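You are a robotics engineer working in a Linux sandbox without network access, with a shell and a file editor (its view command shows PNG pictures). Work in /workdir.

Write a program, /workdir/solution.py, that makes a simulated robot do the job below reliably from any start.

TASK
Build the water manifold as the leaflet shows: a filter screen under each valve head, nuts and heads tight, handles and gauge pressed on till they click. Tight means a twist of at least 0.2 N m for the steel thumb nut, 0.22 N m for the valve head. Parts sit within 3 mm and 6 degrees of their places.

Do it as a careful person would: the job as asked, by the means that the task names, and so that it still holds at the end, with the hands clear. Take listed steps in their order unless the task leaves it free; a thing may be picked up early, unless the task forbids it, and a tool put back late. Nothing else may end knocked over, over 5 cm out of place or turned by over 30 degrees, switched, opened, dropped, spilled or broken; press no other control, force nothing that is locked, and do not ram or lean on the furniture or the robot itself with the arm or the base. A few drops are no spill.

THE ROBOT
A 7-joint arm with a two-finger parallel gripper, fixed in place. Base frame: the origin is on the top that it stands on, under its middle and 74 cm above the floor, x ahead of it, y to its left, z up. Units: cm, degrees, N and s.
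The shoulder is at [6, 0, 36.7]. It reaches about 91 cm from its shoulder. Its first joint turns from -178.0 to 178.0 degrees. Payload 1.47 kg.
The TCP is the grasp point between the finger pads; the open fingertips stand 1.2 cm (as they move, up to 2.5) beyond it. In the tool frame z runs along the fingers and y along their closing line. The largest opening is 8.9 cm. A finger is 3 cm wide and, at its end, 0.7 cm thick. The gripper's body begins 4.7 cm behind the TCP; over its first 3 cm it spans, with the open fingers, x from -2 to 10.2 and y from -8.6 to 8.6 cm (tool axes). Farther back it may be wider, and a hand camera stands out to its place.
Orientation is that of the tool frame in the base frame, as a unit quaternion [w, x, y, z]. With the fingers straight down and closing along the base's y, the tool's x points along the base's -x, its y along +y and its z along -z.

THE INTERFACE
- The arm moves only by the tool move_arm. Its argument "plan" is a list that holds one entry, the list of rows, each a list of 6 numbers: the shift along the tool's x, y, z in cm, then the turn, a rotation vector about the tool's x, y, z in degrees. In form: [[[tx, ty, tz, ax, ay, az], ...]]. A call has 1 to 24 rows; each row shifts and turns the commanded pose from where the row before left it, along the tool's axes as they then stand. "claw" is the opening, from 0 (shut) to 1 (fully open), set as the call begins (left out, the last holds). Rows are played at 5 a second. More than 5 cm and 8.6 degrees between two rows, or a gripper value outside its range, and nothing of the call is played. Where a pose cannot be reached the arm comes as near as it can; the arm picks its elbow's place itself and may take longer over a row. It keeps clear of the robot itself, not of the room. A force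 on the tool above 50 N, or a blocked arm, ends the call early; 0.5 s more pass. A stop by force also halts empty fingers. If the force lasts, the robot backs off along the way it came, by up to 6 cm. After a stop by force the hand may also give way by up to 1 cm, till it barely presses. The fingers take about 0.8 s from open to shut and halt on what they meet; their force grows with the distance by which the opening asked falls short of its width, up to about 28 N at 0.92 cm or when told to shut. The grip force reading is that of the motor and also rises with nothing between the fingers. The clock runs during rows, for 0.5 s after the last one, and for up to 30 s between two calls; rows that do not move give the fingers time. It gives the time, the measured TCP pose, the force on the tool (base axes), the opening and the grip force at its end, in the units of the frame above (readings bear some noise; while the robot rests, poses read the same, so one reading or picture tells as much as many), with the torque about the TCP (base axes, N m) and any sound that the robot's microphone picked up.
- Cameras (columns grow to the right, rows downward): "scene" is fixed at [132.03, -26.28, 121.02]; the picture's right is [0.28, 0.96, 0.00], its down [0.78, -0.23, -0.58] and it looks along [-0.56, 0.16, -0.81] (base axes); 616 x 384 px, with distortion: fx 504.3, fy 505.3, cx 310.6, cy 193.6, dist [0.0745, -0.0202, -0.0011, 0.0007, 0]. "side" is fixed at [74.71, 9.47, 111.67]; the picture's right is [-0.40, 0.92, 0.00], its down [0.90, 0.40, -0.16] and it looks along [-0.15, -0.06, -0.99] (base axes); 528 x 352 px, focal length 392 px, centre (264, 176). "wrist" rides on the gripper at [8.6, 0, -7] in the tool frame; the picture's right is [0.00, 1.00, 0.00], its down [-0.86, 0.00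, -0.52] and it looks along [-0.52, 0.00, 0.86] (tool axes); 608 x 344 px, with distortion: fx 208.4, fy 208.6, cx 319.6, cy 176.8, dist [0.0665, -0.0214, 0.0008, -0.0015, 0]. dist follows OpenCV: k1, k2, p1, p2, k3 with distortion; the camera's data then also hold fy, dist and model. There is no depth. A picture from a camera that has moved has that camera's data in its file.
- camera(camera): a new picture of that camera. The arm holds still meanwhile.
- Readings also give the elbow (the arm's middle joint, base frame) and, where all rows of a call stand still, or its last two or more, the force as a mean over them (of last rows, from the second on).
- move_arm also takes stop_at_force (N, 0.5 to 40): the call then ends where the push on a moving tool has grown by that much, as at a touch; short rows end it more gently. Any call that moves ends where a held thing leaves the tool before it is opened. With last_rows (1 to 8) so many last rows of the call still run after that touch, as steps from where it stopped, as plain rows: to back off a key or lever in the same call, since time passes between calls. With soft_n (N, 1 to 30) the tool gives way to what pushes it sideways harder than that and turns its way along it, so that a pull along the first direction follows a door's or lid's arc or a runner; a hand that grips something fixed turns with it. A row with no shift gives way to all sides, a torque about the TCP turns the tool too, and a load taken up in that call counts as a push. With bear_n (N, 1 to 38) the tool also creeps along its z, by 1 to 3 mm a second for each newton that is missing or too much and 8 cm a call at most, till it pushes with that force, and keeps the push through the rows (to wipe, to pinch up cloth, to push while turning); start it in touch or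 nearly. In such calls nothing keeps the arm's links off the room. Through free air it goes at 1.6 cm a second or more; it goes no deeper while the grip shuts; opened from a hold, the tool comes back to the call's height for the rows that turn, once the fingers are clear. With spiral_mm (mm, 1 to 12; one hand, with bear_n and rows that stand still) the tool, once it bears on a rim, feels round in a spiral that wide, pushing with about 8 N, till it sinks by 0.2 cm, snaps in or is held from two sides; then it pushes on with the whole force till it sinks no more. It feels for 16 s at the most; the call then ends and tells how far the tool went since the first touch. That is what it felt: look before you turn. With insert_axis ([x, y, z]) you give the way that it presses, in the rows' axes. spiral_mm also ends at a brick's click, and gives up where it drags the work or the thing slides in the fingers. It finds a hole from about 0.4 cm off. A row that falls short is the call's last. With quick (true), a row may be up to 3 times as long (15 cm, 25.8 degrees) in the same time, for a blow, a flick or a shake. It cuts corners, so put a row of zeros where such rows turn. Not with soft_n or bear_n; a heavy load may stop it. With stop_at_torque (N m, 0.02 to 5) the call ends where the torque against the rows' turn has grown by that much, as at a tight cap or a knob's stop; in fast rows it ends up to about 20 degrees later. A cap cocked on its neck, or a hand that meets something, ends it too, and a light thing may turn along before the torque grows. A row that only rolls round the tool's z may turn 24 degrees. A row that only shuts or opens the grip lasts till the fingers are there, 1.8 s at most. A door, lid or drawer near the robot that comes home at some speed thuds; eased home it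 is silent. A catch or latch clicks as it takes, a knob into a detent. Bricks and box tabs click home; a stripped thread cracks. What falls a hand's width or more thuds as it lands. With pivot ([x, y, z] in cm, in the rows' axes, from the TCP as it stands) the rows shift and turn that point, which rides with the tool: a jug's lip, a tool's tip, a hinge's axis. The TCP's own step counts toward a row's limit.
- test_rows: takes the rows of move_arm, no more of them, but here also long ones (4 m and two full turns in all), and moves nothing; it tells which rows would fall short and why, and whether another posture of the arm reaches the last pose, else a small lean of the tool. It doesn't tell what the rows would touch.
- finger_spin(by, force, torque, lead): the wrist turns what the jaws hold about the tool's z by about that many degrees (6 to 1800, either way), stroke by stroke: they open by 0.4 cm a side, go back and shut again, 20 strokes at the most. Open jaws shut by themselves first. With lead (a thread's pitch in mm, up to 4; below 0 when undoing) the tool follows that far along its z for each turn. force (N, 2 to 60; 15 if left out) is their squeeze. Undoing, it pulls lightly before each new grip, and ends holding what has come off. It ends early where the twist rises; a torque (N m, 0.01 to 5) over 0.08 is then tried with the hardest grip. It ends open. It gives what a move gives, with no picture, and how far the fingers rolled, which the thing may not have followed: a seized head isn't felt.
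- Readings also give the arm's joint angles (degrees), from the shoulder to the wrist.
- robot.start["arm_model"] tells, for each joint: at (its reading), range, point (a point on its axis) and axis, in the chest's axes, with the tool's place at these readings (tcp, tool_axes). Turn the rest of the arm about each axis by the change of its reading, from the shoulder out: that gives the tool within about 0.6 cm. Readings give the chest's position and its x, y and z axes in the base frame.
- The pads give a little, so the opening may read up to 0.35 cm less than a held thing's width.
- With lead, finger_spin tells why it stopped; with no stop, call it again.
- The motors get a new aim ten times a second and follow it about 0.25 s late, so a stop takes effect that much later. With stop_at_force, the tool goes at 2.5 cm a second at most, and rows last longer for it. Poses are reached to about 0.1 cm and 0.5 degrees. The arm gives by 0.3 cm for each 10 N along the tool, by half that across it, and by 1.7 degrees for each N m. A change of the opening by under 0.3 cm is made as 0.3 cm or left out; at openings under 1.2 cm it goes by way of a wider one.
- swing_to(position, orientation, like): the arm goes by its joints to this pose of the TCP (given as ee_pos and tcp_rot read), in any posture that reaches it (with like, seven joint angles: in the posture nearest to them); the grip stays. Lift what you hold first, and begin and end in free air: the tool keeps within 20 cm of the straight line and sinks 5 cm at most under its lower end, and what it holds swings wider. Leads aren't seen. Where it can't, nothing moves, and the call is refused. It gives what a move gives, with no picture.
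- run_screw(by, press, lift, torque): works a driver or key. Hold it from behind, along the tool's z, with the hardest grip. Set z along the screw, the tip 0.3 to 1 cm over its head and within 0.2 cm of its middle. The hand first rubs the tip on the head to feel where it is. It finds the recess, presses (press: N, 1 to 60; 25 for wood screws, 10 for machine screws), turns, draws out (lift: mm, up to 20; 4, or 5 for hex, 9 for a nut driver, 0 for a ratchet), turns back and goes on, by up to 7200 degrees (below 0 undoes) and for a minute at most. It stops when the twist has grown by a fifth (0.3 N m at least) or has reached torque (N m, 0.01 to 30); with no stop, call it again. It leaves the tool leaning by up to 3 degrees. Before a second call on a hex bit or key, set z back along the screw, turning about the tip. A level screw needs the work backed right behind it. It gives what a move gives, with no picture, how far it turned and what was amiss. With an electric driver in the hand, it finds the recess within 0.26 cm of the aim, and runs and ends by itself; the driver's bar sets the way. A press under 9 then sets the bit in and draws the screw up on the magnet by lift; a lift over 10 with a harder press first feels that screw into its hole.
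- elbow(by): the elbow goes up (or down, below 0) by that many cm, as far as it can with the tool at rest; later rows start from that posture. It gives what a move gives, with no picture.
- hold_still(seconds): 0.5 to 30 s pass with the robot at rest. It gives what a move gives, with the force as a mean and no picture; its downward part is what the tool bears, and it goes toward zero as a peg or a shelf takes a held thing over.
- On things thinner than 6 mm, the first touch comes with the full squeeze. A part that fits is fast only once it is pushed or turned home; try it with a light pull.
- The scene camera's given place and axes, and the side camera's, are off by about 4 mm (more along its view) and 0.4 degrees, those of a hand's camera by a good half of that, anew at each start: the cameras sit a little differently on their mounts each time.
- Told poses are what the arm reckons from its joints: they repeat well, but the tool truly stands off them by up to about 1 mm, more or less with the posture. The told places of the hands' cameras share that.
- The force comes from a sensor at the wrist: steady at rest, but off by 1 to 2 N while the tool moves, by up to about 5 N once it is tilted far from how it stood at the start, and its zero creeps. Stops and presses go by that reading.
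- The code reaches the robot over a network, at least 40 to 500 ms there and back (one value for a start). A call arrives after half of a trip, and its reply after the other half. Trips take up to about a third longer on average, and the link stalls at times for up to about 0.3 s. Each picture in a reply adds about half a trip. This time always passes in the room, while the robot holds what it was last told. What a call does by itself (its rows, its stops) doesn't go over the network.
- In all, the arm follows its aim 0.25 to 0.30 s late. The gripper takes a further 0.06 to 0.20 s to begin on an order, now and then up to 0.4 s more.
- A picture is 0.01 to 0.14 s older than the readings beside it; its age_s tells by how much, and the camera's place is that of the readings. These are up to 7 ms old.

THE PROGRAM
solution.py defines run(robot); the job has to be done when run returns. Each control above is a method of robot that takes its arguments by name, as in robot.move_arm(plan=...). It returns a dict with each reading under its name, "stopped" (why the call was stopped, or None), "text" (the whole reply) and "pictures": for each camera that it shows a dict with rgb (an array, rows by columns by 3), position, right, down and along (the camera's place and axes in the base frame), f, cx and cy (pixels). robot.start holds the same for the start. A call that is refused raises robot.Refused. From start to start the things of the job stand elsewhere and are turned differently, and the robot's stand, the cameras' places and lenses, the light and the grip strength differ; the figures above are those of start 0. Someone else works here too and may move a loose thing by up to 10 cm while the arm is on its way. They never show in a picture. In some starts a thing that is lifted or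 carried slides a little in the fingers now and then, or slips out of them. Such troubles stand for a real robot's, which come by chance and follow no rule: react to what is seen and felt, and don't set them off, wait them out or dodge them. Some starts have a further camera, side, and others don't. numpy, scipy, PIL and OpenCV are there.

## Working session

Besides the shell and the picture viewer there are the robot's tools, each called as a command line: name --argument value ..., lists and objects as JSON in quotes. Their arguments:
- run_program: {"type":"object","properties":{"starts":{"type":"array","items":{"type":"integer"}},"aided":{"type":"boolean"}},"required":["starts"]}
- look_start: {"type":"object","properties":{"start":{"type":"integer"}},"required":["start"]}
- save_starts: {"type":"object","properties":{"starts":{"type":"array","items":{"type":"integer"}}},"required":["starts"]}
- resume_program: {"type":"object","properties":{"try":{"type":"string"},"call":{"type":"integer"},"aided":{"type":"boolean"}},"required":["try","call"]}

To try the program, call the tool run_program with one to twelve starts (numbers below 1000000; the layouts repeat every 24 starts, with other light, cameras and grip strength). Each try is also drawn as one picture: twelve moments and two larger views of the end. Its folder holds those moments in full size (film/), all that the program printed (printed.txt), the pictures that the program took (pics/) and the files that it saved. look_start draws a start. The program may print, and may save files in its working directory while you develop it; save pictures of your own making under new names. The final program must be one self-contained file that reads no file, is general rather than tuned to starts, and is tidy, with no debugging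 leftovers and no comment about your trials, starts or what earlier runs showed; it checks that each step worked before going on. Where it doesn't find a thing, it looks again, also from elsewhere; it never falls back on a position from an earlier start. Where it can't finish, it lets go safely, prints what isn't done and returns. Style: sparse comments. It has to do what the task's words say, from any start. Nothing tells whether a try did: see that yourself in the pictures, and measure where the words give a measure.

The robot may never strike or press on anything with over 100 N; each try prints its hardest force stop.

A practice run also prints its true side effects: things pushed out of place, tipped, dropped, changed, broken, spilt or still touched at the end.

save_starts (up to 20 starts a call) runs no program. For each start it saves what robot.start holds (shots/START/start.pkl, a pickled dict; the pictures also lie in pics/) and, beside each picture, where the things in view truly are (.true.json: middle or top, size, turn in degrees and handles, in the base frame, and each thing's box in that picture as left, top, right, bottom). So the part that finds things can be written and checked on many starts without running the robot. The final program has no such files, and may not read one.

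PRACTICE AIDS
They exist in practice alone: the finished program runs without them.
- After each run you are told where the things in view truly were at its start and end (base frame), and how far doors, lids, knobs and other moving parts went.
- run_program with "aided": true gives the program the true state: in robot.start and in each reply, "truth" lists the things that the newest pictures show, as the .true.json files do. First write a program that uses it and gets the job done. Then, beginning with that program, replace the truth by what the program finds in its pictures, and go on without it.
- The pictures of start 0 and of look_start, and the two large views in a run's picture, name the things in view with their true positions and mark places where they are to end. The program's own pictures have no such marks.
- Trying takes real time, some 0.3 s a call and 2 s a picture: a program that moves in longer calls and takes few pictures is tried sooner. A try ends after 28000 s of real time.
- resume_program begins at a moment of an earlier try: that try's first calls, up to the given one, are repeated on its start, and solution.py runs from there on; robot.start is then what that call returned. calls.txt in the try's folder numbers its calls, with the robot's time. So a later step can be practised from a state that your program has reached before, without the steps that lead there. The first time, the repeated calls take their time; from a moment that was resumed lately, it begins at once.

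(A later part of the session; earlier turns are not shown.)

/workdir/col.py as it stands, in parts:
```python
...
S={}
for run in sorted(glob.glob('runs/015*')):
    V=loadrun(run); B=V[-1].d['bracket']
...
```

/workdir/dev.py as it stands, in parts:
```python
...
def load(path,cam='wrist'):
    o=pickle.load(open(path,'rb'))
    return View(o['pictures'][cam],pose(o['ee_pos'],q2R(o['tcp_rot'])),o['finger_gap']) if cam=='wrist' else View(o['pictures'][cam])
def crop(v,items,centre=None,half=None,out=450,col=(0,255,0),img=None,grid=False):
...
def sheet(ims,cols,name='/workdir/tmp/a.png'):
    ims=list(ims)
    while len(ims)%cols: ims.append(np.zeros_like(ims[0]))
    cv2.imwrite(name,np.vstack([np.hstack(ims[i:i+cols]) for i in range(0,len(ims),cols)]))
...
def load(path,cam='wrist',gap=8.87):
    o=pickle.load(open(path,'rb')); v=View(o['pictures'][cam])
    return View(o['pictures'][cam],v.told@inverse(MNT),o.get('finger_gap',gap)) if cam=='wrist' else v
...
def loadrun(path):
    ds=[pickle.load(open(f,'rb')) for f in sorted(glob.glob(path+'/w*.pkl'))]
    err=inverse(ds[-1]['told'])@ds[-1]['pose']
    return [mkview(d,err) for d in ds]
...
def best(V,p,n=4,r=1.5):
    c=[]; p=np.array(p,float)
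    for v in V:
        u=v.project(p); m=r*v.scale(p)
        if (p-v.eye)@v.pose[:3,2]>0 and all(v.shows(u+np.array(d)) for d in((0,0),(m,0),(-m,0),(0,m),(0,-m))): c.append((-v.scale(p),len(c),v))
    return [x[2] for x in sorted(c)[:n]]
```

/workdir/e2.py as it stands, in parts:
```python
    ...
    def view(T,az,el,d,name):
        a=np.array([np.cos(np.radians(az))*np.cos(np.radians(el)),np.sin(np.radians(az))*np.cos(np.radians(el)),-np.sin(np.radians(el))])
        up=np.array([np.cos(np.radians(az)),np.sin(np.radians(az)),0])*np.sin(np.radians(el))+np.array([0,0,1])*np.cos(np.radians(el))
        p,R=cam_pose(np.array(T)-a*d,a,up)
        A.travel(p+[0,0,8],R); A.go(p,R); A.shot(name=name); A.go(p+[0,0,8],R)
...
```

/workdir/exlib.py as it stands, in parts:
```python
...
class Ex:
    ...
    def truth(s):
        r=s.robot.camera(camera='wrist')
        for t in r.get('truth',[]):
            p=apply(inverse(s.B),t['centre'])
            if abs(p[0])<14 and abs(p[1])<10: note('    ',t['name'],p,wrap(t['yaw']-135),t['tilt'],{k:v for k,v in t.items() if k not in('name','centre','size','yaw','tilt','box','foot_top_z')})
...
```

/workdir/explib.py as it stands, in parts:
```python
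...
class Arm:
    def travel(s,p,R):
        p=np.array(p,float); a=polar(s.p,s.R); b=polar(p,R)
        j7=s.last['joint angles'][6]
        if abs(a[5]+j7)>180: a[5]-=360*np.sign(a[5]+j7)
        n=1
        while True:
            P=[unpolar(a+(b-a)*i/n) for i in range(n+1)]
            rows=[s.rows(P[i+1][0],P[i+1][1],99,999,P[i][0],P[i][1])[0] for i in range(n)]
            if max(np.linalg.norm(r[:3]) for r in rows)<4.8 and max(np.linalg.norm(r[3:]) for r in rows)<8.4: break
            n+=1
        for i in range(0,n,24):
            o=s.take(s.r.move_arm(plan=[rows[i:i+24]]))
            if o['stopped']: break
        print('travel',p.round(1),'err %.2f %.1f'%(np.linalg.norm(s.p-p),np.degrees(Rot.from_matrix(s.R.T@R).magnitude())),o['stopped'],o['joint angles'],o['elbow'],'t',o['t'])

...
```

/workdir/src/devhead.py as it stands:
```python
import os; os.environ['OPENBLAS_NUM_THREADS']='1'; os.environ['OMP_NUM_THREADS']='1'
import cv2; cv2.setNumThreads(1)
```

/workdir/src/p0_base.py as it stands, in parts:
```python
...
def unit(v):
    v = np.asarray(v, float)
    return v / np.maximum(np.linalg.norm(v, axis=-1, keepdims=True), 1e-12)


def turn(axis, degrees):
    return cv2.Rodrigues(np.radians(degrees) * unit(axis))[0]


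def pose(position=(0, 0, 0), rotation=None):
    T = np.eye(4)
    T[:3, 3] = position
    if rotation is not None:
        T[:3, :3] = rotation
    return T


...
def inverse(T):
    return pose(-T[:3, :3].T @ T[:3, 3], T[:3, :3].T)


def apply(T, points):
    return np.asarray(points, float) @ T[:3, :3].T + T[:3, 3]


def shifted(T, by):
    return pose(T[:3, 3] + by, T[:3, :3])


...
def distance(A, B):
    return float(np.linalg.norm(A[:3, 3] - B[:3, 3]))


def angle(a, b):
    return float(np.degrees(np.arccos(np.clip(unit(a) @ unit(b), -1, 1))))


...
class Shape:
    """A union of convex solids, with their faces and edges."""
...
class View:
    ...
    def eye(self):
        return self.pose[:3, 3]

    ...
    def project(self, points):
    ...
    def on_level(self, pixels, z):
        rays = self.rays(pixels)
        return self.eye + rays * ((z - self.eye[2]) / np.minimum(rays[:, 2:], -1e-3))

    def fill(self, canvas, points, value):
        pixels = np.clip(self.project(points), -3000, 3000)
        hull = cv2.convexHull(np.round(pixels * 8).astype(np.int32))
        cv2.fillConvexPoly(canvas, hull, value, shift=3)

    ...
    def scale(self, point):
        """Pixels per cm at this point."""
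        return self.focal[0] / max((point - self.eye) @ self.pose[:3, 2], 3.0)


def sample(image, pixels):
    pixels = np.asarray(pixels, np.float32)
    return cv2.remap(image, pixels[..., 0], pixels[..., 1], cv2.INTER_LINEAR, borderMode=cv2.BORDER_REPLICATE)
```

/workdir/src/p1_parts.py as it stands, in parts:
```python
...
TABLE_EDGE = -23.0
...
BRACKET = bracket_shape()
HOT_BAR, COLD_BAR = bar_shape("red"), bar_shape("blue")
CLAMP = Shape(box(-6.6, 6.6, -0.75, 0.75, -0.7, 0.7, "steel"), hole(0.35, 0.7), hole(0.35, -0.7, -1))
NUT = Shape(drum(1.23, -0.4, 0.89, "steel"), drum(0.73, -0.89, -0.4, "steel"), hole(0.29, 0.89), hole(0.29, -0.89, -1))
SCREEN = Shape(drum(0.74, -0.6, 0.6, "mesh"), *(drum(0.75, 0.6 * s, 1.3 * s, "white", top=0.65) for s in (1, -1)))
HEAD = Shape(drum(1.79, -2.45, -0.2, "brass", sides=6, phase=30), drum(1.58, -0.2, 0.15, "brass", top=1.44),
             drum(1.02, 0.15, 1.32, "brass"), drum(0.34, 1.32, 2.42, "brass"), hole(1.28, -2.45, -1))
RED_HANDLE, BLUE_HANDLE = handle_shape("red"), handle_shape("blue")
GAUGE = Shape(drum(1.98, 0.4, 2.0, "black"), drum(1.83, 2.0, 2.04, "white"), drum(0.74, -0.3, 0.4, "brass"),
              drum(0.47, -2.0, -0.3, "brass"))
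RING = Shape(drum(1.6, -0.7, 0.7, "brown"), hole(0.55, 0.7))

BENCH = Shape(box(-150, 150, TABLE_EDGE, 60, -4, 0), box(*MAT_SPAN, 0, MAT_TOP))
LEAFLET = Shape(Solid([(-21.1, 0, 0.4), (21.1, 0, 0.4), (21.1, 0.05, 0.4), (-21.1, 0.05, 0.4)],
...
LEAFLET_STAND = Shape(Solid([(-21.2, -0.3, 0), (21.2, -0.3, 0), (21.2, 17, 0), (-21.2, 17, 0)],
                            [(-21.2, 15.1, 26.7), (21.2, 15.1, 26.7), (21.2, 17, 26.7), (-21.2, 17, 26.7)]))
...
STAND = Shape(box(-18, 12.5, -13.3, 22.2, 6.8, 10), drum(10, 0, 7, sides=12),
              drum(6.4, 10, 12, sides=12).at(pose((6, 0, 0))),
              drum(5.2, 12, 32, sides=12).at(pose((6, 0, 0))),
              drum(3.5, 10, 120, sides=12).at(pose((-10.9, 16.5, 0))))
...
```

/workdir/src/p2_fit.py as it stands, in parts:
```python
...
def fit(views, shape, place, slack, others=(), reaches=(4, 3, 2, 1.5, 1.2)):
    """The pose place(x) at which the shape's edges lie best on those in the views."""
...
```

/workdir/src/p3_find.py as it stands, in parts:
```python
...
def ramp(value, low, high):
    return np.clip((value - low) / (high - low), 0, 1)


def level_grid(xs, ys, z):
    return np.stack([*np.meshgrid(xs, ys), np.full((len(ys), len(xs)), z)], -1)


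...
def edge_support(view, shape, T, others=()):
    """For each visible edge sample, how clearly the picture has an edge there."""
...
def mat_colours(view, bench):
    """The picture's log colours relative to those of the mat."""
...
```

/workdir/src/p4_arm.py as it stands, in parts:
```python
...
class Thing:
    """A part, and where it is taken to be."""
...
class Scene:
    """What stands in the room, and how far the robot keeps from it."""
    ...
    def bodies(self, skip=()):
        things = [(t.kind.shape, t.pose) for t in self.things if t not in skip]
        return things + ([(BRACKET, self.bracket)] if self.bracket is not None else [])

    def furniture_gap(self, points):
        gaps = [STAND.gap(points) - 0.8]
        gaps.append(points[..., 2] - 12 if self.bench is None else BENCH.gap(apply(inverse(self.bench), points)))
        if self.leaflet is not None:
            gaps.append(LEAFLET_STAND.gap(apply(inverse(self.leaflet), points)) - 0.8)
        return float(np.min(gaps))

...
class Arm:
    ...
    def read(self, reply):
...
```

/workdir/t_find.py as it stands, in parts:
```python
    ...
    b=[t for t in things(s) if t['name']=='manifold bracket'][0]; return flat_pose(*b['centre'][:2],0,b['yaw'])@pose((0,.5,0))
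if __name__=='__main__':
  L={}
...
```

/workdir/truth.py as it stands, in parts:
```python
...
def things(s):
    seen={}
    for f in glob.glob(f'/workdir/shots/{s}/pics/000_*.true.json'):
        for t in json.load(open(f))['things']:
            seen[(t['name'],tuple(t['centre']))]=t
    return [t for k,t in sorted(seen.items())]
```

run_program --starts '[26,37,39,40,41,42,43,44,46]' --aided true

```text
start 26: the program ran to its end; ended at 42 s after 28 calls; force stops 0; side effects: none; picture: runs/016_start26/film.png
truly, at the start (base frame, cm): manifold bracket middle [30.1, 29.2, 4.5], turned 93.0 degrees; hot water bar middle [22.1, -7.8, 3.2], turned -75.0 degrees; cold water bar middle [29.8, -0.1, 3.4], turned 93.0 degrees; clamp bar middle [37.5, -4.5, 1.9], turned -177.0 degrees; clamp bar middle [47.0, -12.9, 1.7], turned 22.0 degrees; filter screen middle [45.4, 73.1, 1.3], turned 43.0 degrees; filter screen middle [40.5, 58.5, 2.5], turned 56.0 degrees; steel thumb nut middle [46.0, 33.3, 2.1], turned -68.0 degrees; steel thumb nut middle [48.5, 9.1, 2.1], turned 9.0 degrees; valve head middle [49.2, 43.3, 1.4], turned 60.0 degrees; valve head middle [47.3, 56.5, 2.0], turned -84.0 degrees; valve head middle [45.2, 50.8, 2.8], turned 50.0 degrees; valve head middle [31.5, 66.0, 2.8], turned -133.0 degrees; red valve handle middle [28.7, 47.3, 2.1], turned 19.0 degrees; blue valve handle middle [35.1, 73.5, 0.9], turned 80.0 degrees; pressure gauge middle [48.1, 17.3, 3.2], turned -82.0 degrees
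truly, at the end (base frame, cm): manifold bracket middle [30.1, 29.2, 4.5], turned 93.0 degrees; hot water bar middle [22.1, -7.8, 3.2], turned -75.0 degrees; cold water bar middle [29.8, -0.1, 3.4], turned 93.0 degrees; clamp bar middle [37.5, -4.5, 1.9], turned -177.0 degrees; clamp bar middle [47.0, -12.9, 1.7], turned 22.0 degrees; filter screen middle [45.4, 73.1, 1.3], turned 43.0 degrees; filter screen middle [40.5, 58.5, 2.5], turned 56.0 degrees; steel thumb nut middle [46.0, 33.3, 2.1], turned -68.0 degrees; steel thumb nut middle [48.5, 9.1, 2.1], turned 9.0 degrees; valve head middle [49.2, 43.3, 1.4], turned 60.0 degrees; valve head middle [47.3, 56.5, 2.0], turned -84.0 degrees; valve head middle [45.2, 50.8, 2.8], turned 50.0 degrees; valve head middle [31.5, 66.0, 2.8], turned -133.0 degrees; red valve handle middle [28.7, 47.3, 2.1], turned 19.0 degrees; blue valve handle middle [24.1, 53.1, 2.1], turned 15.0 degrees; blue valve handle middle [35.1, 73.5, 0.9], turned 80.0 degrees

start 37: the program ran to its end; ended at 38 s after 27 calls; force stops 0; side effects: none; picture: runs/016_start37/film.png
truly, at the start (base frame, cm): manifold bracket middle [51.1, 6.3, 4.5], turned 140.0 degrees; hot water bar middle [67.0, -20.1, 3.4], turned 140.0 degrees; cold water bar middle [72.2, -14.0, 3.4], turned 140.0 degrees; clamp bar middle [80.6, -11.3, 1.9], turned -130.0 degrees; clamp bar middle [83.8, -7.5, 1.9], turned -130.0 degrees; filter screen middle [44.1, 34.2, 2.5], turned -130.0 degrees; filter screen middle [33.2, 29.6, 2.5], turned -170.0 degrees; filter screen middle [40.2, 25.1, 2.5], turned 130.0 degrees; filter screen middle [17.3, 30.0, 2.5], turned -1.0 degrees; steel thumb nut middle [52.6, -12.2, 2.1], turned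 99.0 degrees; steel thumb nut middle [74.7, 8.3, 2.1], turned 174.0 degrees; valve head middle [61.1, 20.2, 2.8], turned 110.0 degrees; valve head middle [39.4, 39.8, 2.5], turned -40.0 degrees; valve head middle [31.8, 49.2, 1.6], turned -118.0 degrees; valve head middle [21.1, 43.4, 1.4], turned 155.0 degrees; red valve handle middle [21.5, 17.0, 2.1], turned 63.0 degrees
truly, at the end (base frame, cm): manifold bracket middle [51.1, 6.3, 4.5], turned 140.0 degrees; hot water bar middle [67.0, -20.1, 3.4], turned 140.0 degrees; cold water bar middle [72.2, -14.0, 3.4], turned 140.0 degrees; clamp bar middle [80.6, -11.3, 1.9], turned -130.0 degrees; clamp bar middle [83.8, -7.5, 1.9], turned -130.0 degrees; filter screen middle [44.1, 34.2, 2.5], turned -130.0 degrees; filter screen middle [33.2, 29.6, 2.5], turned -170.0 degrees; filter screen middle [40.2, 25.1, 2.5], turned 130.0 degrees; filter screen middle [17.3, 30.0, 2.5], turned -1.0 degrees; steel thumb nut middle [52.6, -12.2, 2.1], turned 99.0 degrees; steel thumb nut middle [74.7, 8.3, 2.1], turned 174.0 degrees; valve head middle [61.1, 20.2, 2.8], turned 110.0 degrees; valve head middle [39.4, 39.8, 2.5], turned -40.0 degrees; valve head middle [31.8, 49.2, 1.6], turned -118.0 degrees; valve head middle [21.1, 43.4, 1.4], turned 155.0 degrees; red valve handle middle [21.5, 17.0, 2.1], turned 63.0 degrees

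start 39: the program ran to its end; ended at 41 s after 27 calls; force stops 0; side effects: none; picture: runs/016_start39/film.png
truly, at the start (base frame, cm): manifold bracket middle [33.1, -30.6, 4.5], turned 92.0 degrees; hot water bar middle [24.2, -60.1, 3.4], turned 92.0 degrees; cold water bar middle [32.1, -59.8, 3.4], turned 92.0 degrees; clamp bar middle [41.9, -61.1, 1.9], turned -113.0 degrees; clamp bar middle [45.7, -72.6, 1.8], turned 26.0 degrees; filter screen middle [51.0, -44.7, 2.5], turned -55.0 degrees; filter screen middle [20.2, -17.0, 2.5], turned -105.0 degrees; filter screen middle [39.3, 0.8, 2.5], turned -150.0 degrees; filter screen middle [37.0, 4.6, 2.5], turned 52.0 degrees; steel thumb nut middle [50.8, -54.1, 2.1], turned -101.0 degrees; steel thumb nut middle [45.4, -38.5, 2.1], turned 23.0 degrees; valve head middle [45.8, -32.4, 2.8], turned 93.0 degrees; valve head middle [50.8, -15.6, 2.1], turned -86.0 degrees; valve head middle [46.6, -5.6, 2.8], turned -91.0 degrees; valve head middle [42.0, 6.9, 2.8], turned -41.0 degrees; red valve handle middle [26.3, -11.6, 2.1], turned 2.0 degrees
truly, at the end (base frame, cm): manifold bracket middle [33.1, -30.6, 4.5], turned 92.0 degrees; hot water bar middle [24.2, -60.1, 3.4], turned 92.0 degrees; cold water bar middle [32.1, -59.8, 3.4], turned 92.0 degrees; clamp bar middle [41.9, -61.1, 1.9], turned -113.0 degrees; clamp bar middle [45.7, -72.6, 1.8], turned 26.0 degrees; filter screen middle [51.0, -44.7, 2.5], turned -55.0 degrees; filter screen middle [20.2, -17.0, 2.5], turned -105.0 degrees; filter screen middle [39.3, 0.8, 2.5], turned -150.0 degrees; filter screen middle [37.0, 4.6, 2.5], turned 52.0 degrees; steel thumb nut middle [50.8, -54.1, 2.1], turned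 -101.0 degrees; steel thumb nut middle [45.4, -38.5, 2.1], turned 23.0 degrees; valve head middle [45.8, -32.4, 2.8], turned 93.0 degrees; valve head middle [50.8, -15.6, 2.1], turned -86.0 degrees; valve head middle [46.6, -5.6, 2.8], turned -91.0 degrees; valve head middle [42.0, 6.9, 2.8], turned -41.0 degrees; red valve handle middle [26.3, -11.6, 2.1], turned 2.0 degrees

start 40: the program ran to its end; ended at 45 s after 28 calls; force stops 0; side effects: none; picture: runs/016_start40/film.png
truly, at the start (base frame, cm): manifold bracket middle [50.4, 2.0, 4.5], turned 136.0 degrees; hot water bar middle [64.5, -25.4, 3.4], turned 136.0 degrees; cold water bar middle [70.0, -19.7, 3.4], turned 136.0 degrees; clamp bar middle [78.6, -17.6, 1.9], turned -134.0 degrees; clamp bar middle [83.4, -13.2, 1.9], turned 44.0 degrees; filter screen middle [61.3, 15.5, 2.5], turned 79.0 degrees; filter screen middle [32.0, 28.9, 2.5], turned -154.0 degrees; filter screen middle [37.3, 25.7, 2.5], turned -3.0 degrees; filter screen middle [27.2, 41.4, 1.3], turned -69.0 degrees; steel thumb nut middle [75.1, -3.8, 2.1], turned 90.0 degrees; steel thumb nut middle [59.7, 10.9, 2.1], turned 146.0 degrees; valve head middle [30.4, 3.8, 2.8], turned -161.0 degrees; valve head middle [41.5, 27.9, 2.8], turned -88.0 degrees; valve head middle [33.5, 45.2, 1.7], turned 152.0 degrees; valve head middle [17.3, 26.3, 2.8], turned -106.0 degrees; red valve handle middle [34.4, 11.2, 2.1], turned -134.0 degrees
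truly, at the end (base frame, cm): manifold bracket middle [50.4, 2.0, 4.5], turned 136.0 degrees; hot water bar middle [64.5, -25.4, 3.4], turned 136.0 degrees; cold water bar middle [70.0, -19.7, 3.4], turned 136.0 degrees; clamp bar middle [78.6, -17.6, 1.9], turned -134.0 degrees; clamp bar middle [83.4, -13.2, 1.9], turned 44.0 degrees; filter screen middle [61.3, 15.5, 2.5], turned 79.0 degrees; filter screen middle [32.0, 28.9, 2.5], turned -154.0 degrees; filter screen middle [37.3, 25.7, 2.5], turned -3.0 degrees; filter screen middle [27.2, 41.4, 1.3], turned -69.0 degrees; steel thumb nut middle [75.1, -3.8, 2.1], turned 90.0 degrees; steel thumb nut middle [59.7, 10.9, 2.1], turned 146.0 degrees; valve head middle [30.4, 3.8, 2.8], turned -161.0 degrees; valve head middle [41.5, 27.9, 2.8], turned -88.0 degrees; valve head middle [33.5, 45.2, 1.7], turned 152.0 degrees; valve head middle [17.3, 26.3, 2.8], turned -106.0 degrees; red valve handle middle [34.4, 11.2, 2.1], turned -134.0 degrees

start 41: the program ran to its end; ended at 42 s after 28 calls; force stops 0; side effects: none; picture: runs/016_start41/film.png
truly, at the start (base frame, cm): manifold bracket middle [56.2, 0.2, 4.5], turned 134.0 degrees; hot water bar middle [69.4, -27.7, 3.4], turned 134.0 degrees; cold water bar middle [75.1, -22.2, 3.4], turned 134.0 degrees; clamp bar middle [83.8, -20.4, 1.9], turned -136.0 degrees; clamp bar middle [85.3, -15.1, 1.9], turned -140.0 degrees; filter screen middle [48.0, 21.4, 2.5], turned -113.0 degrees; filter screen middle [45.7, 35.6, 2.5], turned -119.0 degrees; filter screen middle [44.6, 19.7, 2.5], turned 74.0 degrees; filter screen middle [28.4, 33.1, 1.3], turned 123.0 degrees; steel thumb nut middle [84.0, -5.5, 2.1], turned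 145.0 degrees; steel thumb nut middle [74.8, -5.5, 2.1], turned 2.0 degrees; valve head middle [45.3, -8.2, 2.8], turned 53.0 degrees; valve head middle [59.4, 21.7, 2.8], turned 150.0 degrees; valve head middle [48.5, 30.0, 2.8], turned 140.0 degrees; valve head middle [40.3, 39.0, 2.8], turned 22.0 degrees; red valve handle middle [39.1, 10.2, 2.1], turned -54.0 degrees
truly, at the end (base frame, cm): manifold bracket middle [56.2, 0.2, 4.5], turned 134.0 degrees; hot water bar middle [69.4, -27.7, 3.4], turned 134.0 degrees; cold water bar middle [75.1, -22.2, 3.4], turned 134.0 degrees; clamp bar middle [83.8, -20.4, 1.9], turned -136.0 degrees; clamp bar middle [85.3, -15.1, 1.9], turned -140.0 degrees; filter screen middle [48.0, 21.4, 2.5], turned -113.0 degrees; filter screen middle [45.7, 35.6, 2.5], turned -119.0 degrees; filter screen middle [44.6, 19.7, 2.5], turned 74.0 degrees; filter screen middle [28.4, 33.1, 1.3], turned 123.0 degrees; steel thumb nut middle [84.0, -5.5, 2.1], turned 145.0 degrees; steel thumb nut middle [74.8, -5.5, 2.1], turned 2.0 degrees; valve head middle [45.3, -8.2, 2.8], turned 53.0 degrees; valve head middle [59.4, 21.7, 2.8], turned 150.0 degrees; valve head middle [48.5, 30.0, 2.8], turned 140.0 degrees; valve head middle [40.3, 39.0, 2.8], turned 22.0 degrees; red valve handle middle [39.1, 10.2, 2.1], turned -54.0 degrees

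start 42: the program ran to its end; ended at 43 s after 28 calls; force stops 0; side effects: none; picture: runs/016_start42/film.png
truly, at the start (base frame, cm): manifold bracket middle [34.7, -29.6, 4.5], turned 94.0 degrees; hot water bar middle [26.7, -59.4, 3.4], turned 94.0 degrees; cold water bar middle [34.7, -58.9, 3.4], turned 94.0 degrees; clamp bar middle [40.0, -60.2, 1.9], turned -5.0 degrees; clamp bar middle [51.1, -59.7, 1.9], turned -18.0 degrees; filter screen middle [50.1, 3.1, 2.5], turned 109.0 degrees; filter screen middle [51.6, -30.4, 2.5], turned 21.0 degrees; filter screen middle [43.5, 1.0, 2.5], turned 129.0 degrees; filter screen middle [30.8, 15.5, 1.3], turned -31.0 degrees; steel thumb nut middle [48.9, -48.2, 2.1], turned 60.0 degrees; steel thumb nut middle [49.5, -38.2, 2.1], turned 120.0 degrees; valve head middle [39.3, -9.0, 2.8], turned -87.0 degrees; valve head middle [30.6, -13.0, 2.8], turned 174.0 degrees; valve head middle [21.4, -23.6, 2.8], turned 17.0 degrees; valve head middle [34.0, 11.0, 2.8], turned 83.0 degrees; red valve handle middle [22.1, -7.6, 2.1], turned -57.0 degrees
truly, at the end (base frame, cm): manifold bracket middle [34.7, -29.6, 4.5], turned 94.0 degrees; hot water bar middle [26.7, -59.4, 3.4], turned 94.0 degrees; cold water bar middle [34.7, -58.9, 3.4], turned 94.0 degrees; clamp bar middle [40.0, -60.2, 1.9], turned -5.0 degrees; clamp bar middle [51.1, -59.7, 1.9], turned -18.0 degrees; filter screen middle [50.1, 3.1, 2.5], turned 109.0 degrees; filter screen middle [51.6, -30.4, 2.5], turned 21.0 degrees; filter screen middle [43.5, 1.0, 2.5], turned 129.0 degrees; filter screen middle [30.8, 15.5, 1.3], turned -31.0 degrees; steel thumb nut middle [48.9, -48.2, 2.1], turned 60.0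 degrees; steel thumb nut middle [49.5, -38.2, 2.1], turned 120.0 degrees; valve head middle [39.3, -9.0, 2.8], turned -87.0 degrees; valve head middle [30.6, -13.0, 2.8], turned 174.0 degrees; valve head middle [21.4, -23.6, 2.8], turned 17.0 degrees; valve head middle [34.0, 11.0, 2.8], turned 83.0 degrees; red valve handle middle [22.1, -7.6, 2.1], turned -57.0 degrees

start 43: the program ran to its end; ended at 53 s after 28 calls; force stops 0; side effects: none; picture: runs/016_start43/film.png
truly, at the start (base frame, cm): manifold bracket middle [48.9, 0.3, 4.5], turned 136.0 degrees; hot water bar middle [63.1, -27.0, 3.4], turned 136.0 degrees; cold water bar middle [68.7, -21.3, 3.4], turned 136.0 degrees; clamp bar middle [77.3, -19.2, 1.9], turned -134.0 degrees; clamp bar middle [84.7, -15.6, 1.9], turned -80.0 degrees; filter screen middle [33.5, 40.5, 1.3], turned 115.0 degrees; filter screen middle [18.1, 7.4, 1.3], turned 101.0 degrees; filter screen middle [50.0, 18.1, 2.5], turned -151.0 degrees; filter screen middle [23.6, 39.4, 0.7], turned -154.0 degrees; steel thumb nut middle [75.8, -1.3, 2.1], turned 46.0 degrees; steel thumb nut middle [68.0, -1.3, 2.1], turned -66.0 degrees; valve head middle [29.2, 21.7, 2.8], turned -45.0 degrees; valve head middle [38.7, 32.3, 2.8], turned -153.0 degrees; valve head middle [45.9, 25.1, 2.8], turned 143.0 degrees; valve head middle [20.4, 33.6, 1.4], turned -8.0 degrees; red valve handle middle [25.3, 3.9, 2.1], turned 41.0 degrees
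truly, at the end (base frame, cm): manifold bracket middle [48.9, 0.3, 4.5], turned 136.0 degrees; hot water bar middle [63.1, -27.0, 3.4], turned 136.0 degrees; cold water bar middle [68.7, -21.3, 3.4], turned 136.0 degrees; clamp bar middle [77.3, -19.2, 1.9], turned -134.0 degrees; clamp bar middle [84.7, -15.6, 1.9], turned -80.0 degrees; filter screen middle [33.5, 40.5, 1.3], turned 115.0 degrees; filter screen middle [18.1, 7.4, 1.3], turned 101.0 degrees; filter screen middle [50.0, 18.1, 2.5], turned -151.0 degrees; filter screen middle [23.6, 39.4, 0.7], turned -154.0 degrees; steel thumb nut middle [75.8, -1.3, 2.1], turned 46.0 degrees; steel thumb nut middle [68.0, -1.3, 2.1], turned -66.0 degrees; valve head middle [29.2, 21.7, 2.8], turned -45.0 degrees; valve head middle [38.7, 32.3, 2.8], turned -153.0 degrees; valve head middle [45.9, 25.1, 2.8], turned 143.0 degrees; valve head middle [20.4, 33.6, 1.4], turned -8.0 degrees; red valve handle middle [25.3, 3.9, 2.1], turned 41.0 degrees

start 44: the program ran to its end; ended at 37 s after 28 calls; force stops 0; side effects: none; picture: runs/016_start44/film.png
truly, at the start (base frame, cm): manifold bracket middle [53.7, -1.7, 4.5], turned 132.0 degrees; hot water bar middle [65.9, -30.1, 3.4], turned 132.0 degrees; cold water bar middle [71.9, -24.7, 3.4], turned 132.0 degrees; clamp bar middle [80.6, -23.2, 1.9], turned -138.0 degrees; clamp bar middle [84.3, -19.9, 1.9], turned -138.0 degrees; filter screen middle [36.5, 25.6, 2.5], turned -155.0 degrees; filter screen middle [55.5, 17.7, 2.5], turned -133.0 degrees; filter screen middle [62.1, 8.8, 2.5], turned -153.0 degrees; filter screen middle [20.8, 26.2, 1.3], turned 74.0 degrees; steel thumb nut middle [75.0, -4.8, 2.1], turned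 171.0 degrees; steel thumb nut middle [68.3, 6.3, 2.1], turned -147.0 degrees; valve head middle [49.7, 29.6, 2.6], turned -53.0 degrees; valve head middle [44.1, 38.5, 1.4], turned 100.0 degrees; valve head middle [34.8, 19.4, 2.8], turned -67.0 degrees; valve head middle [28.0, 35.4, 1.4], turned 131.0 degrees; red valve handle middle [33.0, 11.7, 2.1], turned -29.0 degrees
truly, at the end (base frame, cm): manifold bracket middle [53.7, -1.7, 4.5], turned 132.0 degrees; hot water bar middle [65.9, -30.1, 3.4], turned 132.0 degrees; cold water bar middle [71.9, -24.7, 3.4], turned 132.0 degrees; clamp bar middle [80.6, -23.2, 1.9], turned -138.0 degrees; clamp bar middle [84.3, -19.9, 1.9], turned -138.0 degrees; filter screen middle [36.5, 25.6, 2.5], turned -155.0 degrees; filter screen middle [55.5, 17.7, 2.5], turned -133.0 degrees; filter screen middle [62.1, 8.8, 2.5], turned -153.0 degrees; filter screen middle [20.8, 26.2, 1.3], turned 74.0 degrees; steel thumb nut middle [75.0, -4.8, 2.1], turned 171.0 degrees; steel thumb nut middle [68.3, 6.3, 2.1], turned -147.0 degrees; valve head middle [49.7, 29.6, 2.6], turned -53.0 degrees; valve head middle [44.1, 38.5, 1.4], turned 100.0 degrees; valve head middle [34.8, 19.4, 2.8], turned -67.0 degrees; valve head middle [28.0, 35.4, 1.4], turned 131.0 degrees; red valve handle middle [33.0, 11.7, 2.1], turned -29.0 degrees

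start 46: the program ran to its end; ended at 43 s after 29 calls; force stops 0; side effects: none; picture: runs/016_start46/film.png
truly, at the start (base frame, cm): manifold bracket middle [52.4, 11.8, 4.4], turned 137.0 degrees; hot water bar middle [67.0, -15.4, 3.3], turned 137.0 degrees; cold water bar middle [72.4, -9.5, 3.3], turned 137.0 degrees; clamp bar middle [81.0, -9.8, 1.9], turned -128.0 degrees; clamp bar middle [84.4, -3.6, 1.9], turned -133.0 degrees; filter screen middle [44.9, 37.8, 2.5], turned -156.0 degrees; filter screen middle [35.1, 31.1, 2.5], turned -5.0 degrees; filter screen middle [29.1, 10.5, 0.7], turned 139.0 degrees; filter screen middle [22.0, 44.9, 1.3], turned 99.0 degrees; steel thumb nut middle [48.7, -1.3, 2.1], turned -52.0 degrees; steel thumb nut middle [69.2, 14.1, 2.1], turned -161.0 degrees; valve head middle [38.3, 6.6, 2.8], turned -106.0 degrees; valve head middle [44.0, 31.5, 2.8], turned -118.0 degrees; valve head middle [54.3, 33.6, 2.8], turned -171.0 degrees; valve head middle [27.3, 48.3, 2.0], turned 44.0 degrees; red valve handle middle [32.6, 16.3, 2.1], turned 13.0 degrees
truly, at the end (base frame, cm): manifold bracket middle [52.4, 11.8, 4.4], turned 137.0 degrees; hot water bar middle [67.0, -15.4, 3.3], turned 137.0 degrees; cold water bar middle [72.4, -9.5, 3.3], turned 137.0 degrees; clamp bar middle [81.0, -9.8, 1.9], turned -128.0 degrees; clamp bar middle [84.4, -3.6, 1.9], turned -133.0 degrees; filter screen middle [44.9, 37.8, 2.5], turned -156.0 degrees; filter screen middle [35.1, 31.1, 2.5], turned -5.0 degrees; filter screen middle [29.1, 10.5, 0.7], turned 139.0 degrees; filter screen middle [22.0, 44.9, 1.3], turned 99.0 degrees; steel thumb nut middle [48.7, -1.3, 2.1], turned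 -52.0 degrees; steel thumb nut middle [69.2, 14.1, 2.1], turned -161.0 degrees; valve head middle [38.3, 6.6, 2.8], turned -106.0 degrees; valve head middle [44.0, 31.5, 2.8], turned -118.0 degrees; valve head middle [54.3, 33.6, 2.8], turned -171.0 degrees; valve head middle [27.3, 48.3, 2.0], turned 44.0 degrees; red valve handle middle [32.6, 16.3, 2.1], turned 13.0 degrees
```

```bash
cd /workdir && python - <<'E'
p='src/p1_parts.py'; s=open(p).read()
s=s.replace("""BENCH = Shape(""",'''
def resting(tilts, yaws, spins=(0,), about=Y):
    return [turn(Z, yaw) @ turn(about, tilt) @ turn(Z, spin) for tilt in tilts for yaw in yaws for spin in spins]


class Kind:
    """A sort of part: how it looks and how it may lie."""

    def __init__(self, name, shape, count, paint, rests):
        self.name, self.shape, self.count, self.paint, self.rests = name, shape, count, paint, rests


ROUND = range(0, 360, 20)
HOT, COLD = (Kind(name, shape, 1, "brass", resting([0], range(0, 360, 4), about=X))
             for name, shape in (("hot bar", HOT_BAR), ("cold bar", COLD_BAR)))
CLAMPS = Kind("clamp bar", CLAMP, 2, "steel", resting([0, 90], range(0, 180, 4), about=X))
NUTS = Kind("thumb nut", NUT, 2, "steel", resting([0, 180], [0]) + resting([90], ROUND))
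SCREENS = Kind("filter screen", SCREEN, 4, "steel", resting([0], [0]) + resting([90], ROUND[:9]))
HEADS = Kind("valve head", HEAD, 4, "brass", resting([0], [0, 20, 40]) + resting([68, 90, 110, 130], ROUND, [30]))
REDS, BLUES = (Kind(paint + " handle", shape, 2, paint, resting([0, 180], [0, 15, 30]) + resting([30, 90], ROUND))
               for paint, shape in (("red", RED_HANDLE), ("blue", BLUE_HANDLE)))
GAUGES = Kind("gauge", GAUGE, 1, "steel", resting([0, 180], [0]) + resting([55, 90], ROUND))
RINGS = Kind("ring", RING, 1, "brown", resting([0], [0]))
FAMILIES = [(HOT, COLD), (GAUGES,), (CLAMPS,), (REDS,), (BLUES,), (HEADS,), (RINGS,), (NUTS, SCREENS)]

BENCH = Shape(''')
open(p,'w').write(s)
E
cat > src/p45_detect.py <<'E'


# ---------------------------------------------------------------- finding the loose parts

DOUBT = {"steel": 0.3, "mesh": 0.35, "hole": 0.3}


def paint_match(colours, paint):
    """How well log colours, taken relative to the mat's, agree with a paint: 0 to 1."""
    r, g, b = np.moveaxis(colours, -1, 0)
    if paint == "red":
        return ramp(r - g - np.maximum(g - b, 0), 0.25, 0.5)
    if paint == "blue":
        return ramp(b - r, 0.6, 0.85)
    if paint == "brass":
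        return ramp(g - b, 0.14, 0.3)
    if paint == "brown":
        return ramp(r - g, 0.14, 0.22) * ramp(g - r, -0.6, -0.45)
    if paint == "black":
        return ramp(-g, 0.5, 0.9) * ramp(b - g, -0.2, -0.05)
    if paint == "hole":
        return ramp(-g, 0.3, 0.9)
    return ramp(b - r, 0.1, 0.2) * ramp(r - b, -0.85, -0.6) * ramp(g, *((-0.3, 0) if paint == "white" else (-1.4, -1)))


class Sighting:
    """A view, with those of its pixels set aside that known things explain."""

    def __init__(self, view, scene, skip=()):
        self.view, self.colours = view, mat_colours(view, scene.bench)
        self.free = view.clear.copy()
        self.wooden = np.ones_like(self.free)
        coarse = level_grid(np.arange(0.5, view.size[0], 2), np.arange(0.5, view.size[1], 2), 0)[..., :2]
        beneath = apply(inverse(scene.bench), view.on_level(coarse, 0))[:, 1].reshape(coarse.shape[:2])
        self.wooden[cv2.resize(beneath, view.size) < TABLE_EDGE + 0.15] = 0
        for shape, T in [(STAND, np.eye(4)), (LEAFLET_STAND, scene.leaflet), *scene.bodies(skip)]:
            self.explain(shape, T)

    def explain(self, shape, T):
        covered = np.zeros_like(self.free)
        for solid in shape.solids:
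            self.view.fill(covered, apply(T, solid.corners), 1 if solid is BRACKET.solids[0] else 2)
        covered = cv2.dilate(covered, np.ones((5, 5), np.uint8))
        self.wooden[covered > 0] = 0
        self.free[covered > 1] = 0

    def evidence(self, points, paints):
        """For each paint: how well the pixels at these points match it, and whether they can tell."""
        pixels = self.view.project(points)
        colours, free, wooden = (sample(image, pixels) for image in (self.colours, self.free, self.wooden))
        return [(paint_match(colours, p), free if p in ("red", "blue", "brass", "hole") else free * wooden)
                for p in paints]

    def worth(self, point, radius):
        """How much this view tells about a place."""
        pixels = self.view.project(point + level_grid(*[np.linspace(-0.6, 0.6, 5) * radius] * 2, 0))
        steep = unit(self.view.eye - point)[2]
        return sample(self.free, pixels).mean() * ramp(steep, 0.4, 0.7) / np.linalg.norm(self.view.eye - point)


def likely_spots(sightings, scene, kind, area):
    """Places where the kind's paint shows in most views, the likeliest first."""
    grid = apply(scene.bench, level_grid(np.arange(*area[:2], 0.5), np.arange(*area[2:], 0.5), 0))
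    grid[..., 2] = scene.ground(grid)
    heat = 0
    for rise in (1.3, min(np.ptp(kind.shape.corners[:, 2]), 4)):
        total, weight = 0, 0.3
        for sighting in sightings:
            (match, telling), = sighting.evidence(grid + rise * Z, [kind.paint])
            share = telling * np.minimum(30 / np.linalg.norm(sighting.view.eye - grid, axis=2), 1.2) ** 4
            total, weight = total + share * match, weight + share
        heat = np.maximum(heat, (total / weight) ** 2)
    blur = min(kind.shape.radius, 5) * 0.7
    heat = ndimage.gaussian_filter(heat, blur) - 0.7 * ndimage.gaussian_filter(heat, 2.5 * blur)
    peaks = (heat == ndimage.maximum_filter(heat, int(3 * blur) | 1)) & (heat > 0.02)
    return grid[peaks][np.argsort(-heat[peaks])]


class Patch:
    """The best views of one place, laid flat on a level through it, to match painted outlines against."""

    def __init__(self, sightings, kind, spot, span):
        self.shape, self.centre = kind.shape, spot + 1.2 * Z
        self.step = np.clip(self.shape.radius / 12, 0.14, 0.4)
        self.half = int((self.shape.radius + 2) / self.step)
        self.span = int(span / self.step)
        self.paints = list(dict.fromkeys(s.colour for s in self.shape.solids))
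        marks = self.step * np.arange(-self.half - self.span, self.half + self.span + 1)
        worth = [s.worth(self.centre, self.shape.radius) for s in sightings]
        self.views, self.maps = [], []
        for i in np.argsort(worth)[:-5:-1]:
            if worth[i] > 0.3 * max(worth):
                found = sightings[i].evidence(self.centre + level_grid(marks, marks, 0), self.paints + [kind.paint])
                doubts = [DOUBT.get(p, 0.5) for p in self.paints] + [0]
                layers = [(match - doubt) * telling for (match, telling), doubt in zip(found, doubts)]
                self.views.append(sightings[i].view)
                self.maps.append(np.float32(np.dstack(layers) * unit(self.views[-1].eye - self.centre)[2]))

    def template(self, eye, T):
        canvas = np.zeros((2 * self.half + 1, 2 * self.half + 1, len(self.paints) + 1), np.float32)
        layers = np.eye(canvas.shape[2])
        facing = np.sign((eye - T[:3, 3]) @ T[:3, 2])
        hulls = []
        for solid in sorted(self.shape.solids, key=lambda s: (s.corners[:, 2] * facing).max()):
            rays = apply(T, solid.corners) - eye
            flat = (eye + rays * (self.centre[2] - eye[2]) / rays[:, 2:] - T[:3, 3])[:, :2]
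            hulls.append((cv2.convexHull(np.int32((flat / self.step + self.half) * 8 + 0.5)), solid.colour))
        cv2.polylines(canvas, [h for h, _ in hulls], True, -0.5 * layers[-1], 5, shift=3)
        for hull, paint in hulls:
            cv2.fillConvexPoly(canvas, hull, layers[self.paints.index(paint)], shift=3)
        return canvas

    def scores(self, T):
        """The area that the pose explains, less the area that speaks against it, for each level shift."""
        total = sum(cv2.matchTemplate(m, self.template(v.eye, T), cv2.TM_CCORR) for v, m in zip(self.views, self.maps))
        return total * self.step ** 2 / len(self.views)

    def best_shift(self, T):
        _, score, _, cell = cv2.minMaxLoc(self.scores(T))
        return score, shifted(T, np.r_[(np.array(cell) - self.span) * self.step, 0])

    def score(self, T):
        cell = (T[:2, 3] - self.centre[:2]) / self.step + self.span
        return sample(self.scores(T), cell[None, None]).item()


def refit(views, shape, T, others=(), cm=0.6, degrees=20, **options):
    slack = [cm] * 3 + [np.radians(degrees)] * 3
    return fit(views, shape, functools.partial(nudged, T), slack, others, **options)


def recognise(sightings, scene, kind, spot, skip=()):
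    """The likeliest pose of a part of this kind near a spot, as (merit, support of its edges, pose)."""
    shape = kind.shape
    for span in ([shape.radius, 1.6] if shape.radius > 4 else [shape.radius]):
        patch = Patch(sightings, kind, spot, span)
        if not patch.views:
            return 0, 0, None
        levels = np.unique(scene.ground(spot + level_grid([-2, 0, 2], [-2, 0, 2], 0)))
        trials = [patch.best_shift(pose((*spot[:2], level - (shape.corners @ R[2]).min()), R))
                  for R in kind.rests for level in levels]
        trials.sort(key=lambda t: -t[0])
        spot = np.r_[trials[0][1][:2, 3], spot[2]]
    others = [(s, T) for s, T in scene.bodies(skip) if np.linalg.norm(T[:3, 3] - spot) < s.radius + shape.radius + 3]
    starts = []
    for score, T in trials[:25]:
        if score > 0.6 * trials[0][0] and all(angle(T[:3, 2], S[:3, 2]) > 30 or distance(T, S) > 1 for S in starts):
            starts.append(T)
    found = [(0, 0, None)]
    for T in starts[:4]:
        T = refit(patch.views, shape, T, others, reaches=(3, 2, 1.5, 1.2))
        support = np.concatenate([edge_support(v, shape, T, others) for v in patch.views] + [[0]]).mean()
        found.append((patch.score(T) * support, support, T))
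    return max(found, key=lambda f: f[0])


WORK_AREA = (-66, 60, TABLE_EDGE - 1, 28)


def find_missing(views, scene, families=FAMILIES, area=WORK_AREA):
    """Adds to the scene those parts that it lacks and the views show."""
    sightings = [Sighting(v, scene) for v in views]
    for family in families:
        tried = []
        while wanted := [k for k in family if sum(t.kind is k for t in scene.things) < k.count]:
            lacking = sum(k.count for k in family) - sum(t.kind in family for t in scene.things)
            for spot in likely_spots(sightings, scene, wanted[0], area)[:lacking + 2]:
                if all(np.linalg.norm((spot - t[1])[:2]) > 1 for t in tried):
                    tried += [(k, spot, *recognise(sightings, scene, k, spot)) for k in wanted]
            good = [t for t in tried if t[0] in wanted and t[3] > 0.1]
            if not good:
                break
            kind, _, merit, support, T = max(good, key=lambda t: t[2])
            scene.things.append(Thing(kind, T))
            scene.things[-1].info = merit, support, [(t[0].name, t[2], t[3]) for t in tried if t[1] is _ and t[0] is not kind]  #DEV
            for sighting in sightings:
                sighting.explain(kind.shape, T)
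            tried = [t for t in tried if t[4] is None or distance(t[4], T) > 2 * kind.shape.radius]
        scene.rest = getattr(scene, 'rest', []) + sorted([(t[2], t[3], t[0].name) for t in tried])[-1:]  #DEV
E
python - <<'E'
p='/workdir/src/p4_arm.py'; s=open(p).read()
s=s.replace("""    def furniture_gap(self""",'''    def ground(self, points):
        """The height of the table, the mat or the bracket's plate under these points."""
        height = np.zeros(points.shape[:-1])
        for solid, T in ((BENCH.solids[1], self.bench), (BRACKET.solids[0], self.bracket)):
            local, low, high = apply(inverse(T), points), solid.corners.min(0), solid.corners.max(0)
            height[((local > low) & (local < high))[..., :2].all(-1)] = high[2]
        return height

    def furniture_gap(self''')
open(p,'w').write(s)
E
cat > t_det.py <<'E'
from dev import *
import time
def runs():
    R={}
    for r in sorted(glob.glob('runs/008*')+glob.glob('runs/015*')+glob.glob('runs/016*')): R[int(r.split('start')[1])%24]=r
    return R
def truthof(V,L):
    import truth
    tr={(t['name'],tuple(t['centre'])):t for v in V for t in (v.d.get('truth') or [])}
    for t in truth.things(L):
        if all(np.linalg.norm(np.subtract(t['centre'],k[1]))>.5 for k in tr): tr[t['name'],tuple(t['centre'])]=t
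    return list(tr.values())
def detect(L):
    V=loadrun(runs()[L]); sc=Scene(); sc.bench=sc.bracket=V[-1].d['bracket']; sc.leaflet=V[-1].d['leaflet']
    find_missing(V,sc); return V,sc
if __name__=='__main__':
  for L in eval(sys.argv[1]):
    t0=time.time(); V,sc=detect(L); tr=truthof(V,L); verbose=len(sys.argv)>2
    print('layout',L,len(sc.things),'%.0fs'%(time.time()-t0),' '.join('%s %.2f/%.2f'%(n[:5],m,s) for m,s,n in sc.rest if m>.05))
    for t in sc.things:
        c=apply(t.pose,(0,0,.55)) if 'bar' in t.kind.name and 'clamp' not in t.kind.name else t.pose[:3,3]
        m=min(tr,key=lambda u:np.linalg.norm(u['centre']-c)); e=np.linalg.norm(m['centre']-c); tilt=angle(t.pose[:3,2],Z)
        if t.kind in(SCREENS,CLAMPS): tilt=min(tilt,180-tilt); m['tilt']=min(m['tilt'],180-m['tilt'])
        known=t.kind not in(REDS,BLUES,GAUGES,RINGS)
        bad=(e>(.75 if t.kind in(HOT,COLD) else .25) or abs(tilt-m['tilt'])>7 or t.kind.name.split()[-1] not in m['name']) if known or e<1 else tilt>7
        if bad or verbose: print('  ',t.kind.name,apply(inverse(sc.bench),c).round(1),'tilt %.0f'%tilt,'merit %.2f/%.2f'%t.info[:2],['%.2f/%.2f'%i[1:] for i in t.info[2]],*((m['name'],'err %.2f'%e,m['tilt']) if known or e<1 else ()),'BAD'*bool(bad))
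    pickle.dump(dict(bench=sc.bench,leaflet=sc.leaflet,things=[(t.kind.name,t.pose,t.info) for t in sc.things]),open(f'tmp/det{L}.pkl','wb'))
E
python t_det.py [8] v
```

```text
layout 8 18 32s clamp 0.10/0.10 thumb 0.07/0.19
   hot bar [-29.2   9.8   3.3] tilt 1 merit 7.79/0.40 ['5.45/0.37'] hot water bar err 0.66 0 
   cold bar [-31.2  -0.5   3.3] tilt 0 merit 5.34/0.37 [] cold water bar err 0.50 0 
   gauge [ 11.1 -13.2   3.2] tilt 1 merit 3.17/0.58 [] 
   clamp bar [-34.   -6.1   1.8] tilt 6 merit 3.91/0.44 [] clamp bar err 0.14 0 
   clamp bar [-36.   -9.3   1.9] tilt 3 merit 3.70/0.50 [] clamp bar err 0.08 0 
   red handle [21.8  5.   2.1] tilt 0 merit 1.12/0.40 [] red valve handle err 0.07 0 
   red handle [31.4  8.6  2.1] tilt 1 merit 1.06/0.41 [] 
   blue handle [43.3  3.1  1.2] tilt 22 merit 1.22/0.43 [] BAD
   blue handle [24.7 13.4  2.1] tilt 1 merit 1.03/0.40 [] 
   valve head [43.3 -8.6  1.5] tilt 107 merit 2.13/0.41 [] valve head err 0.23 108 
   valve head [31.8  0.4  2.8] tilt 89 merit 1.99/0.39 [] valve head err 0.05 90 
   valve head [20.8 -6.2  2.8] tilt 90 merit 1.87/0.40 [] valve head err 0.10 90 
   valve head [31.1 -7.4  2.8] tilt 90 merit 1.73/0.34 [] valve head err 0.06 90 
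   thumb nut [-17.1 -14.8   2.1] tilt 1 merit 0.81/0.46 ['0.00/0.00'] steel thumb nut err 0.19 0 
   thumb nut [ -7.7 -22.    0.7] tilt 13 merit 0.45/0.38 ['0.06/0.24'] steel thumb nut err 0.22 180 BAD
   filter screen [ 22.1 -14.6   2.5] tilt 2 merit 0.19/0.39 ['0.12/0.19'] filter screen err 0.14 0 
   filter screen [ 28.  -15.2   2.5] tilt 3 merit 0.16/0.43 ['0.11/0.16'] filter screen err 0.12 0 
   filter screen [36.9 -6.   2.6] tilt 1 merit 0.10/0.45 ['0.10/0.18'] filter screen err 0.15 0 
```

```bash
cd /workdir && cat > v_det.py <<'E'
from t_det import *
K={k.name:k for f in FAMILIES for k in f}
ims=[]
for L,sel in eval(sys.argv[1]):
    V=loadrun(runs()[L]); d=pickle.load(open(f'tmp/det{L}.pkl','rb'))
    for s in sel:
        if isinstance(s,tuple):
            p=apply(d['bench'],(*s,2)); it=[(K[n].shape,T) for n,T,_ in d['things'] if np.linalg.norm(T[:3,3]-p)<3]
        else: n,T,_=d['things'][s]; p=T[:3,3]; it=[(K[n].shape,T)]
        vs=sorted([v for v in best(V,p,20,1) if unit(v.eye-p)[2]>.55],key=lambda v:np.linalg.norm(v.eye-p))[:4]
        row=[]
        for v in vs:
            h=max([2.8]+[s.radius*1.3 for s,_ in it])*v.scale(p)
            row.append(crop(v,it,v.project(p),h,200))
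            if len(sys.argv)>2:
                m=(paint_match(mat_colours(v,d['bench']),sys.argv[2])*255).astype(np.uint8); row.append(crop(v,it,v.project(p),h,200,img=np.dstack([m]*3)))
        n=8 if len(sys.argv)>2 else 4
        ims+=row+[np.zeros((200,200,3),np.uint8)]*(n-len(row))
if os.path.exists('tmp/a.png'): os.remove('tmp/a.png')
sheet(ims,8)
E
python v_det.py "[(8,[13,14,15,17,(5,12)])]" steel
```

```text
(no output)
```

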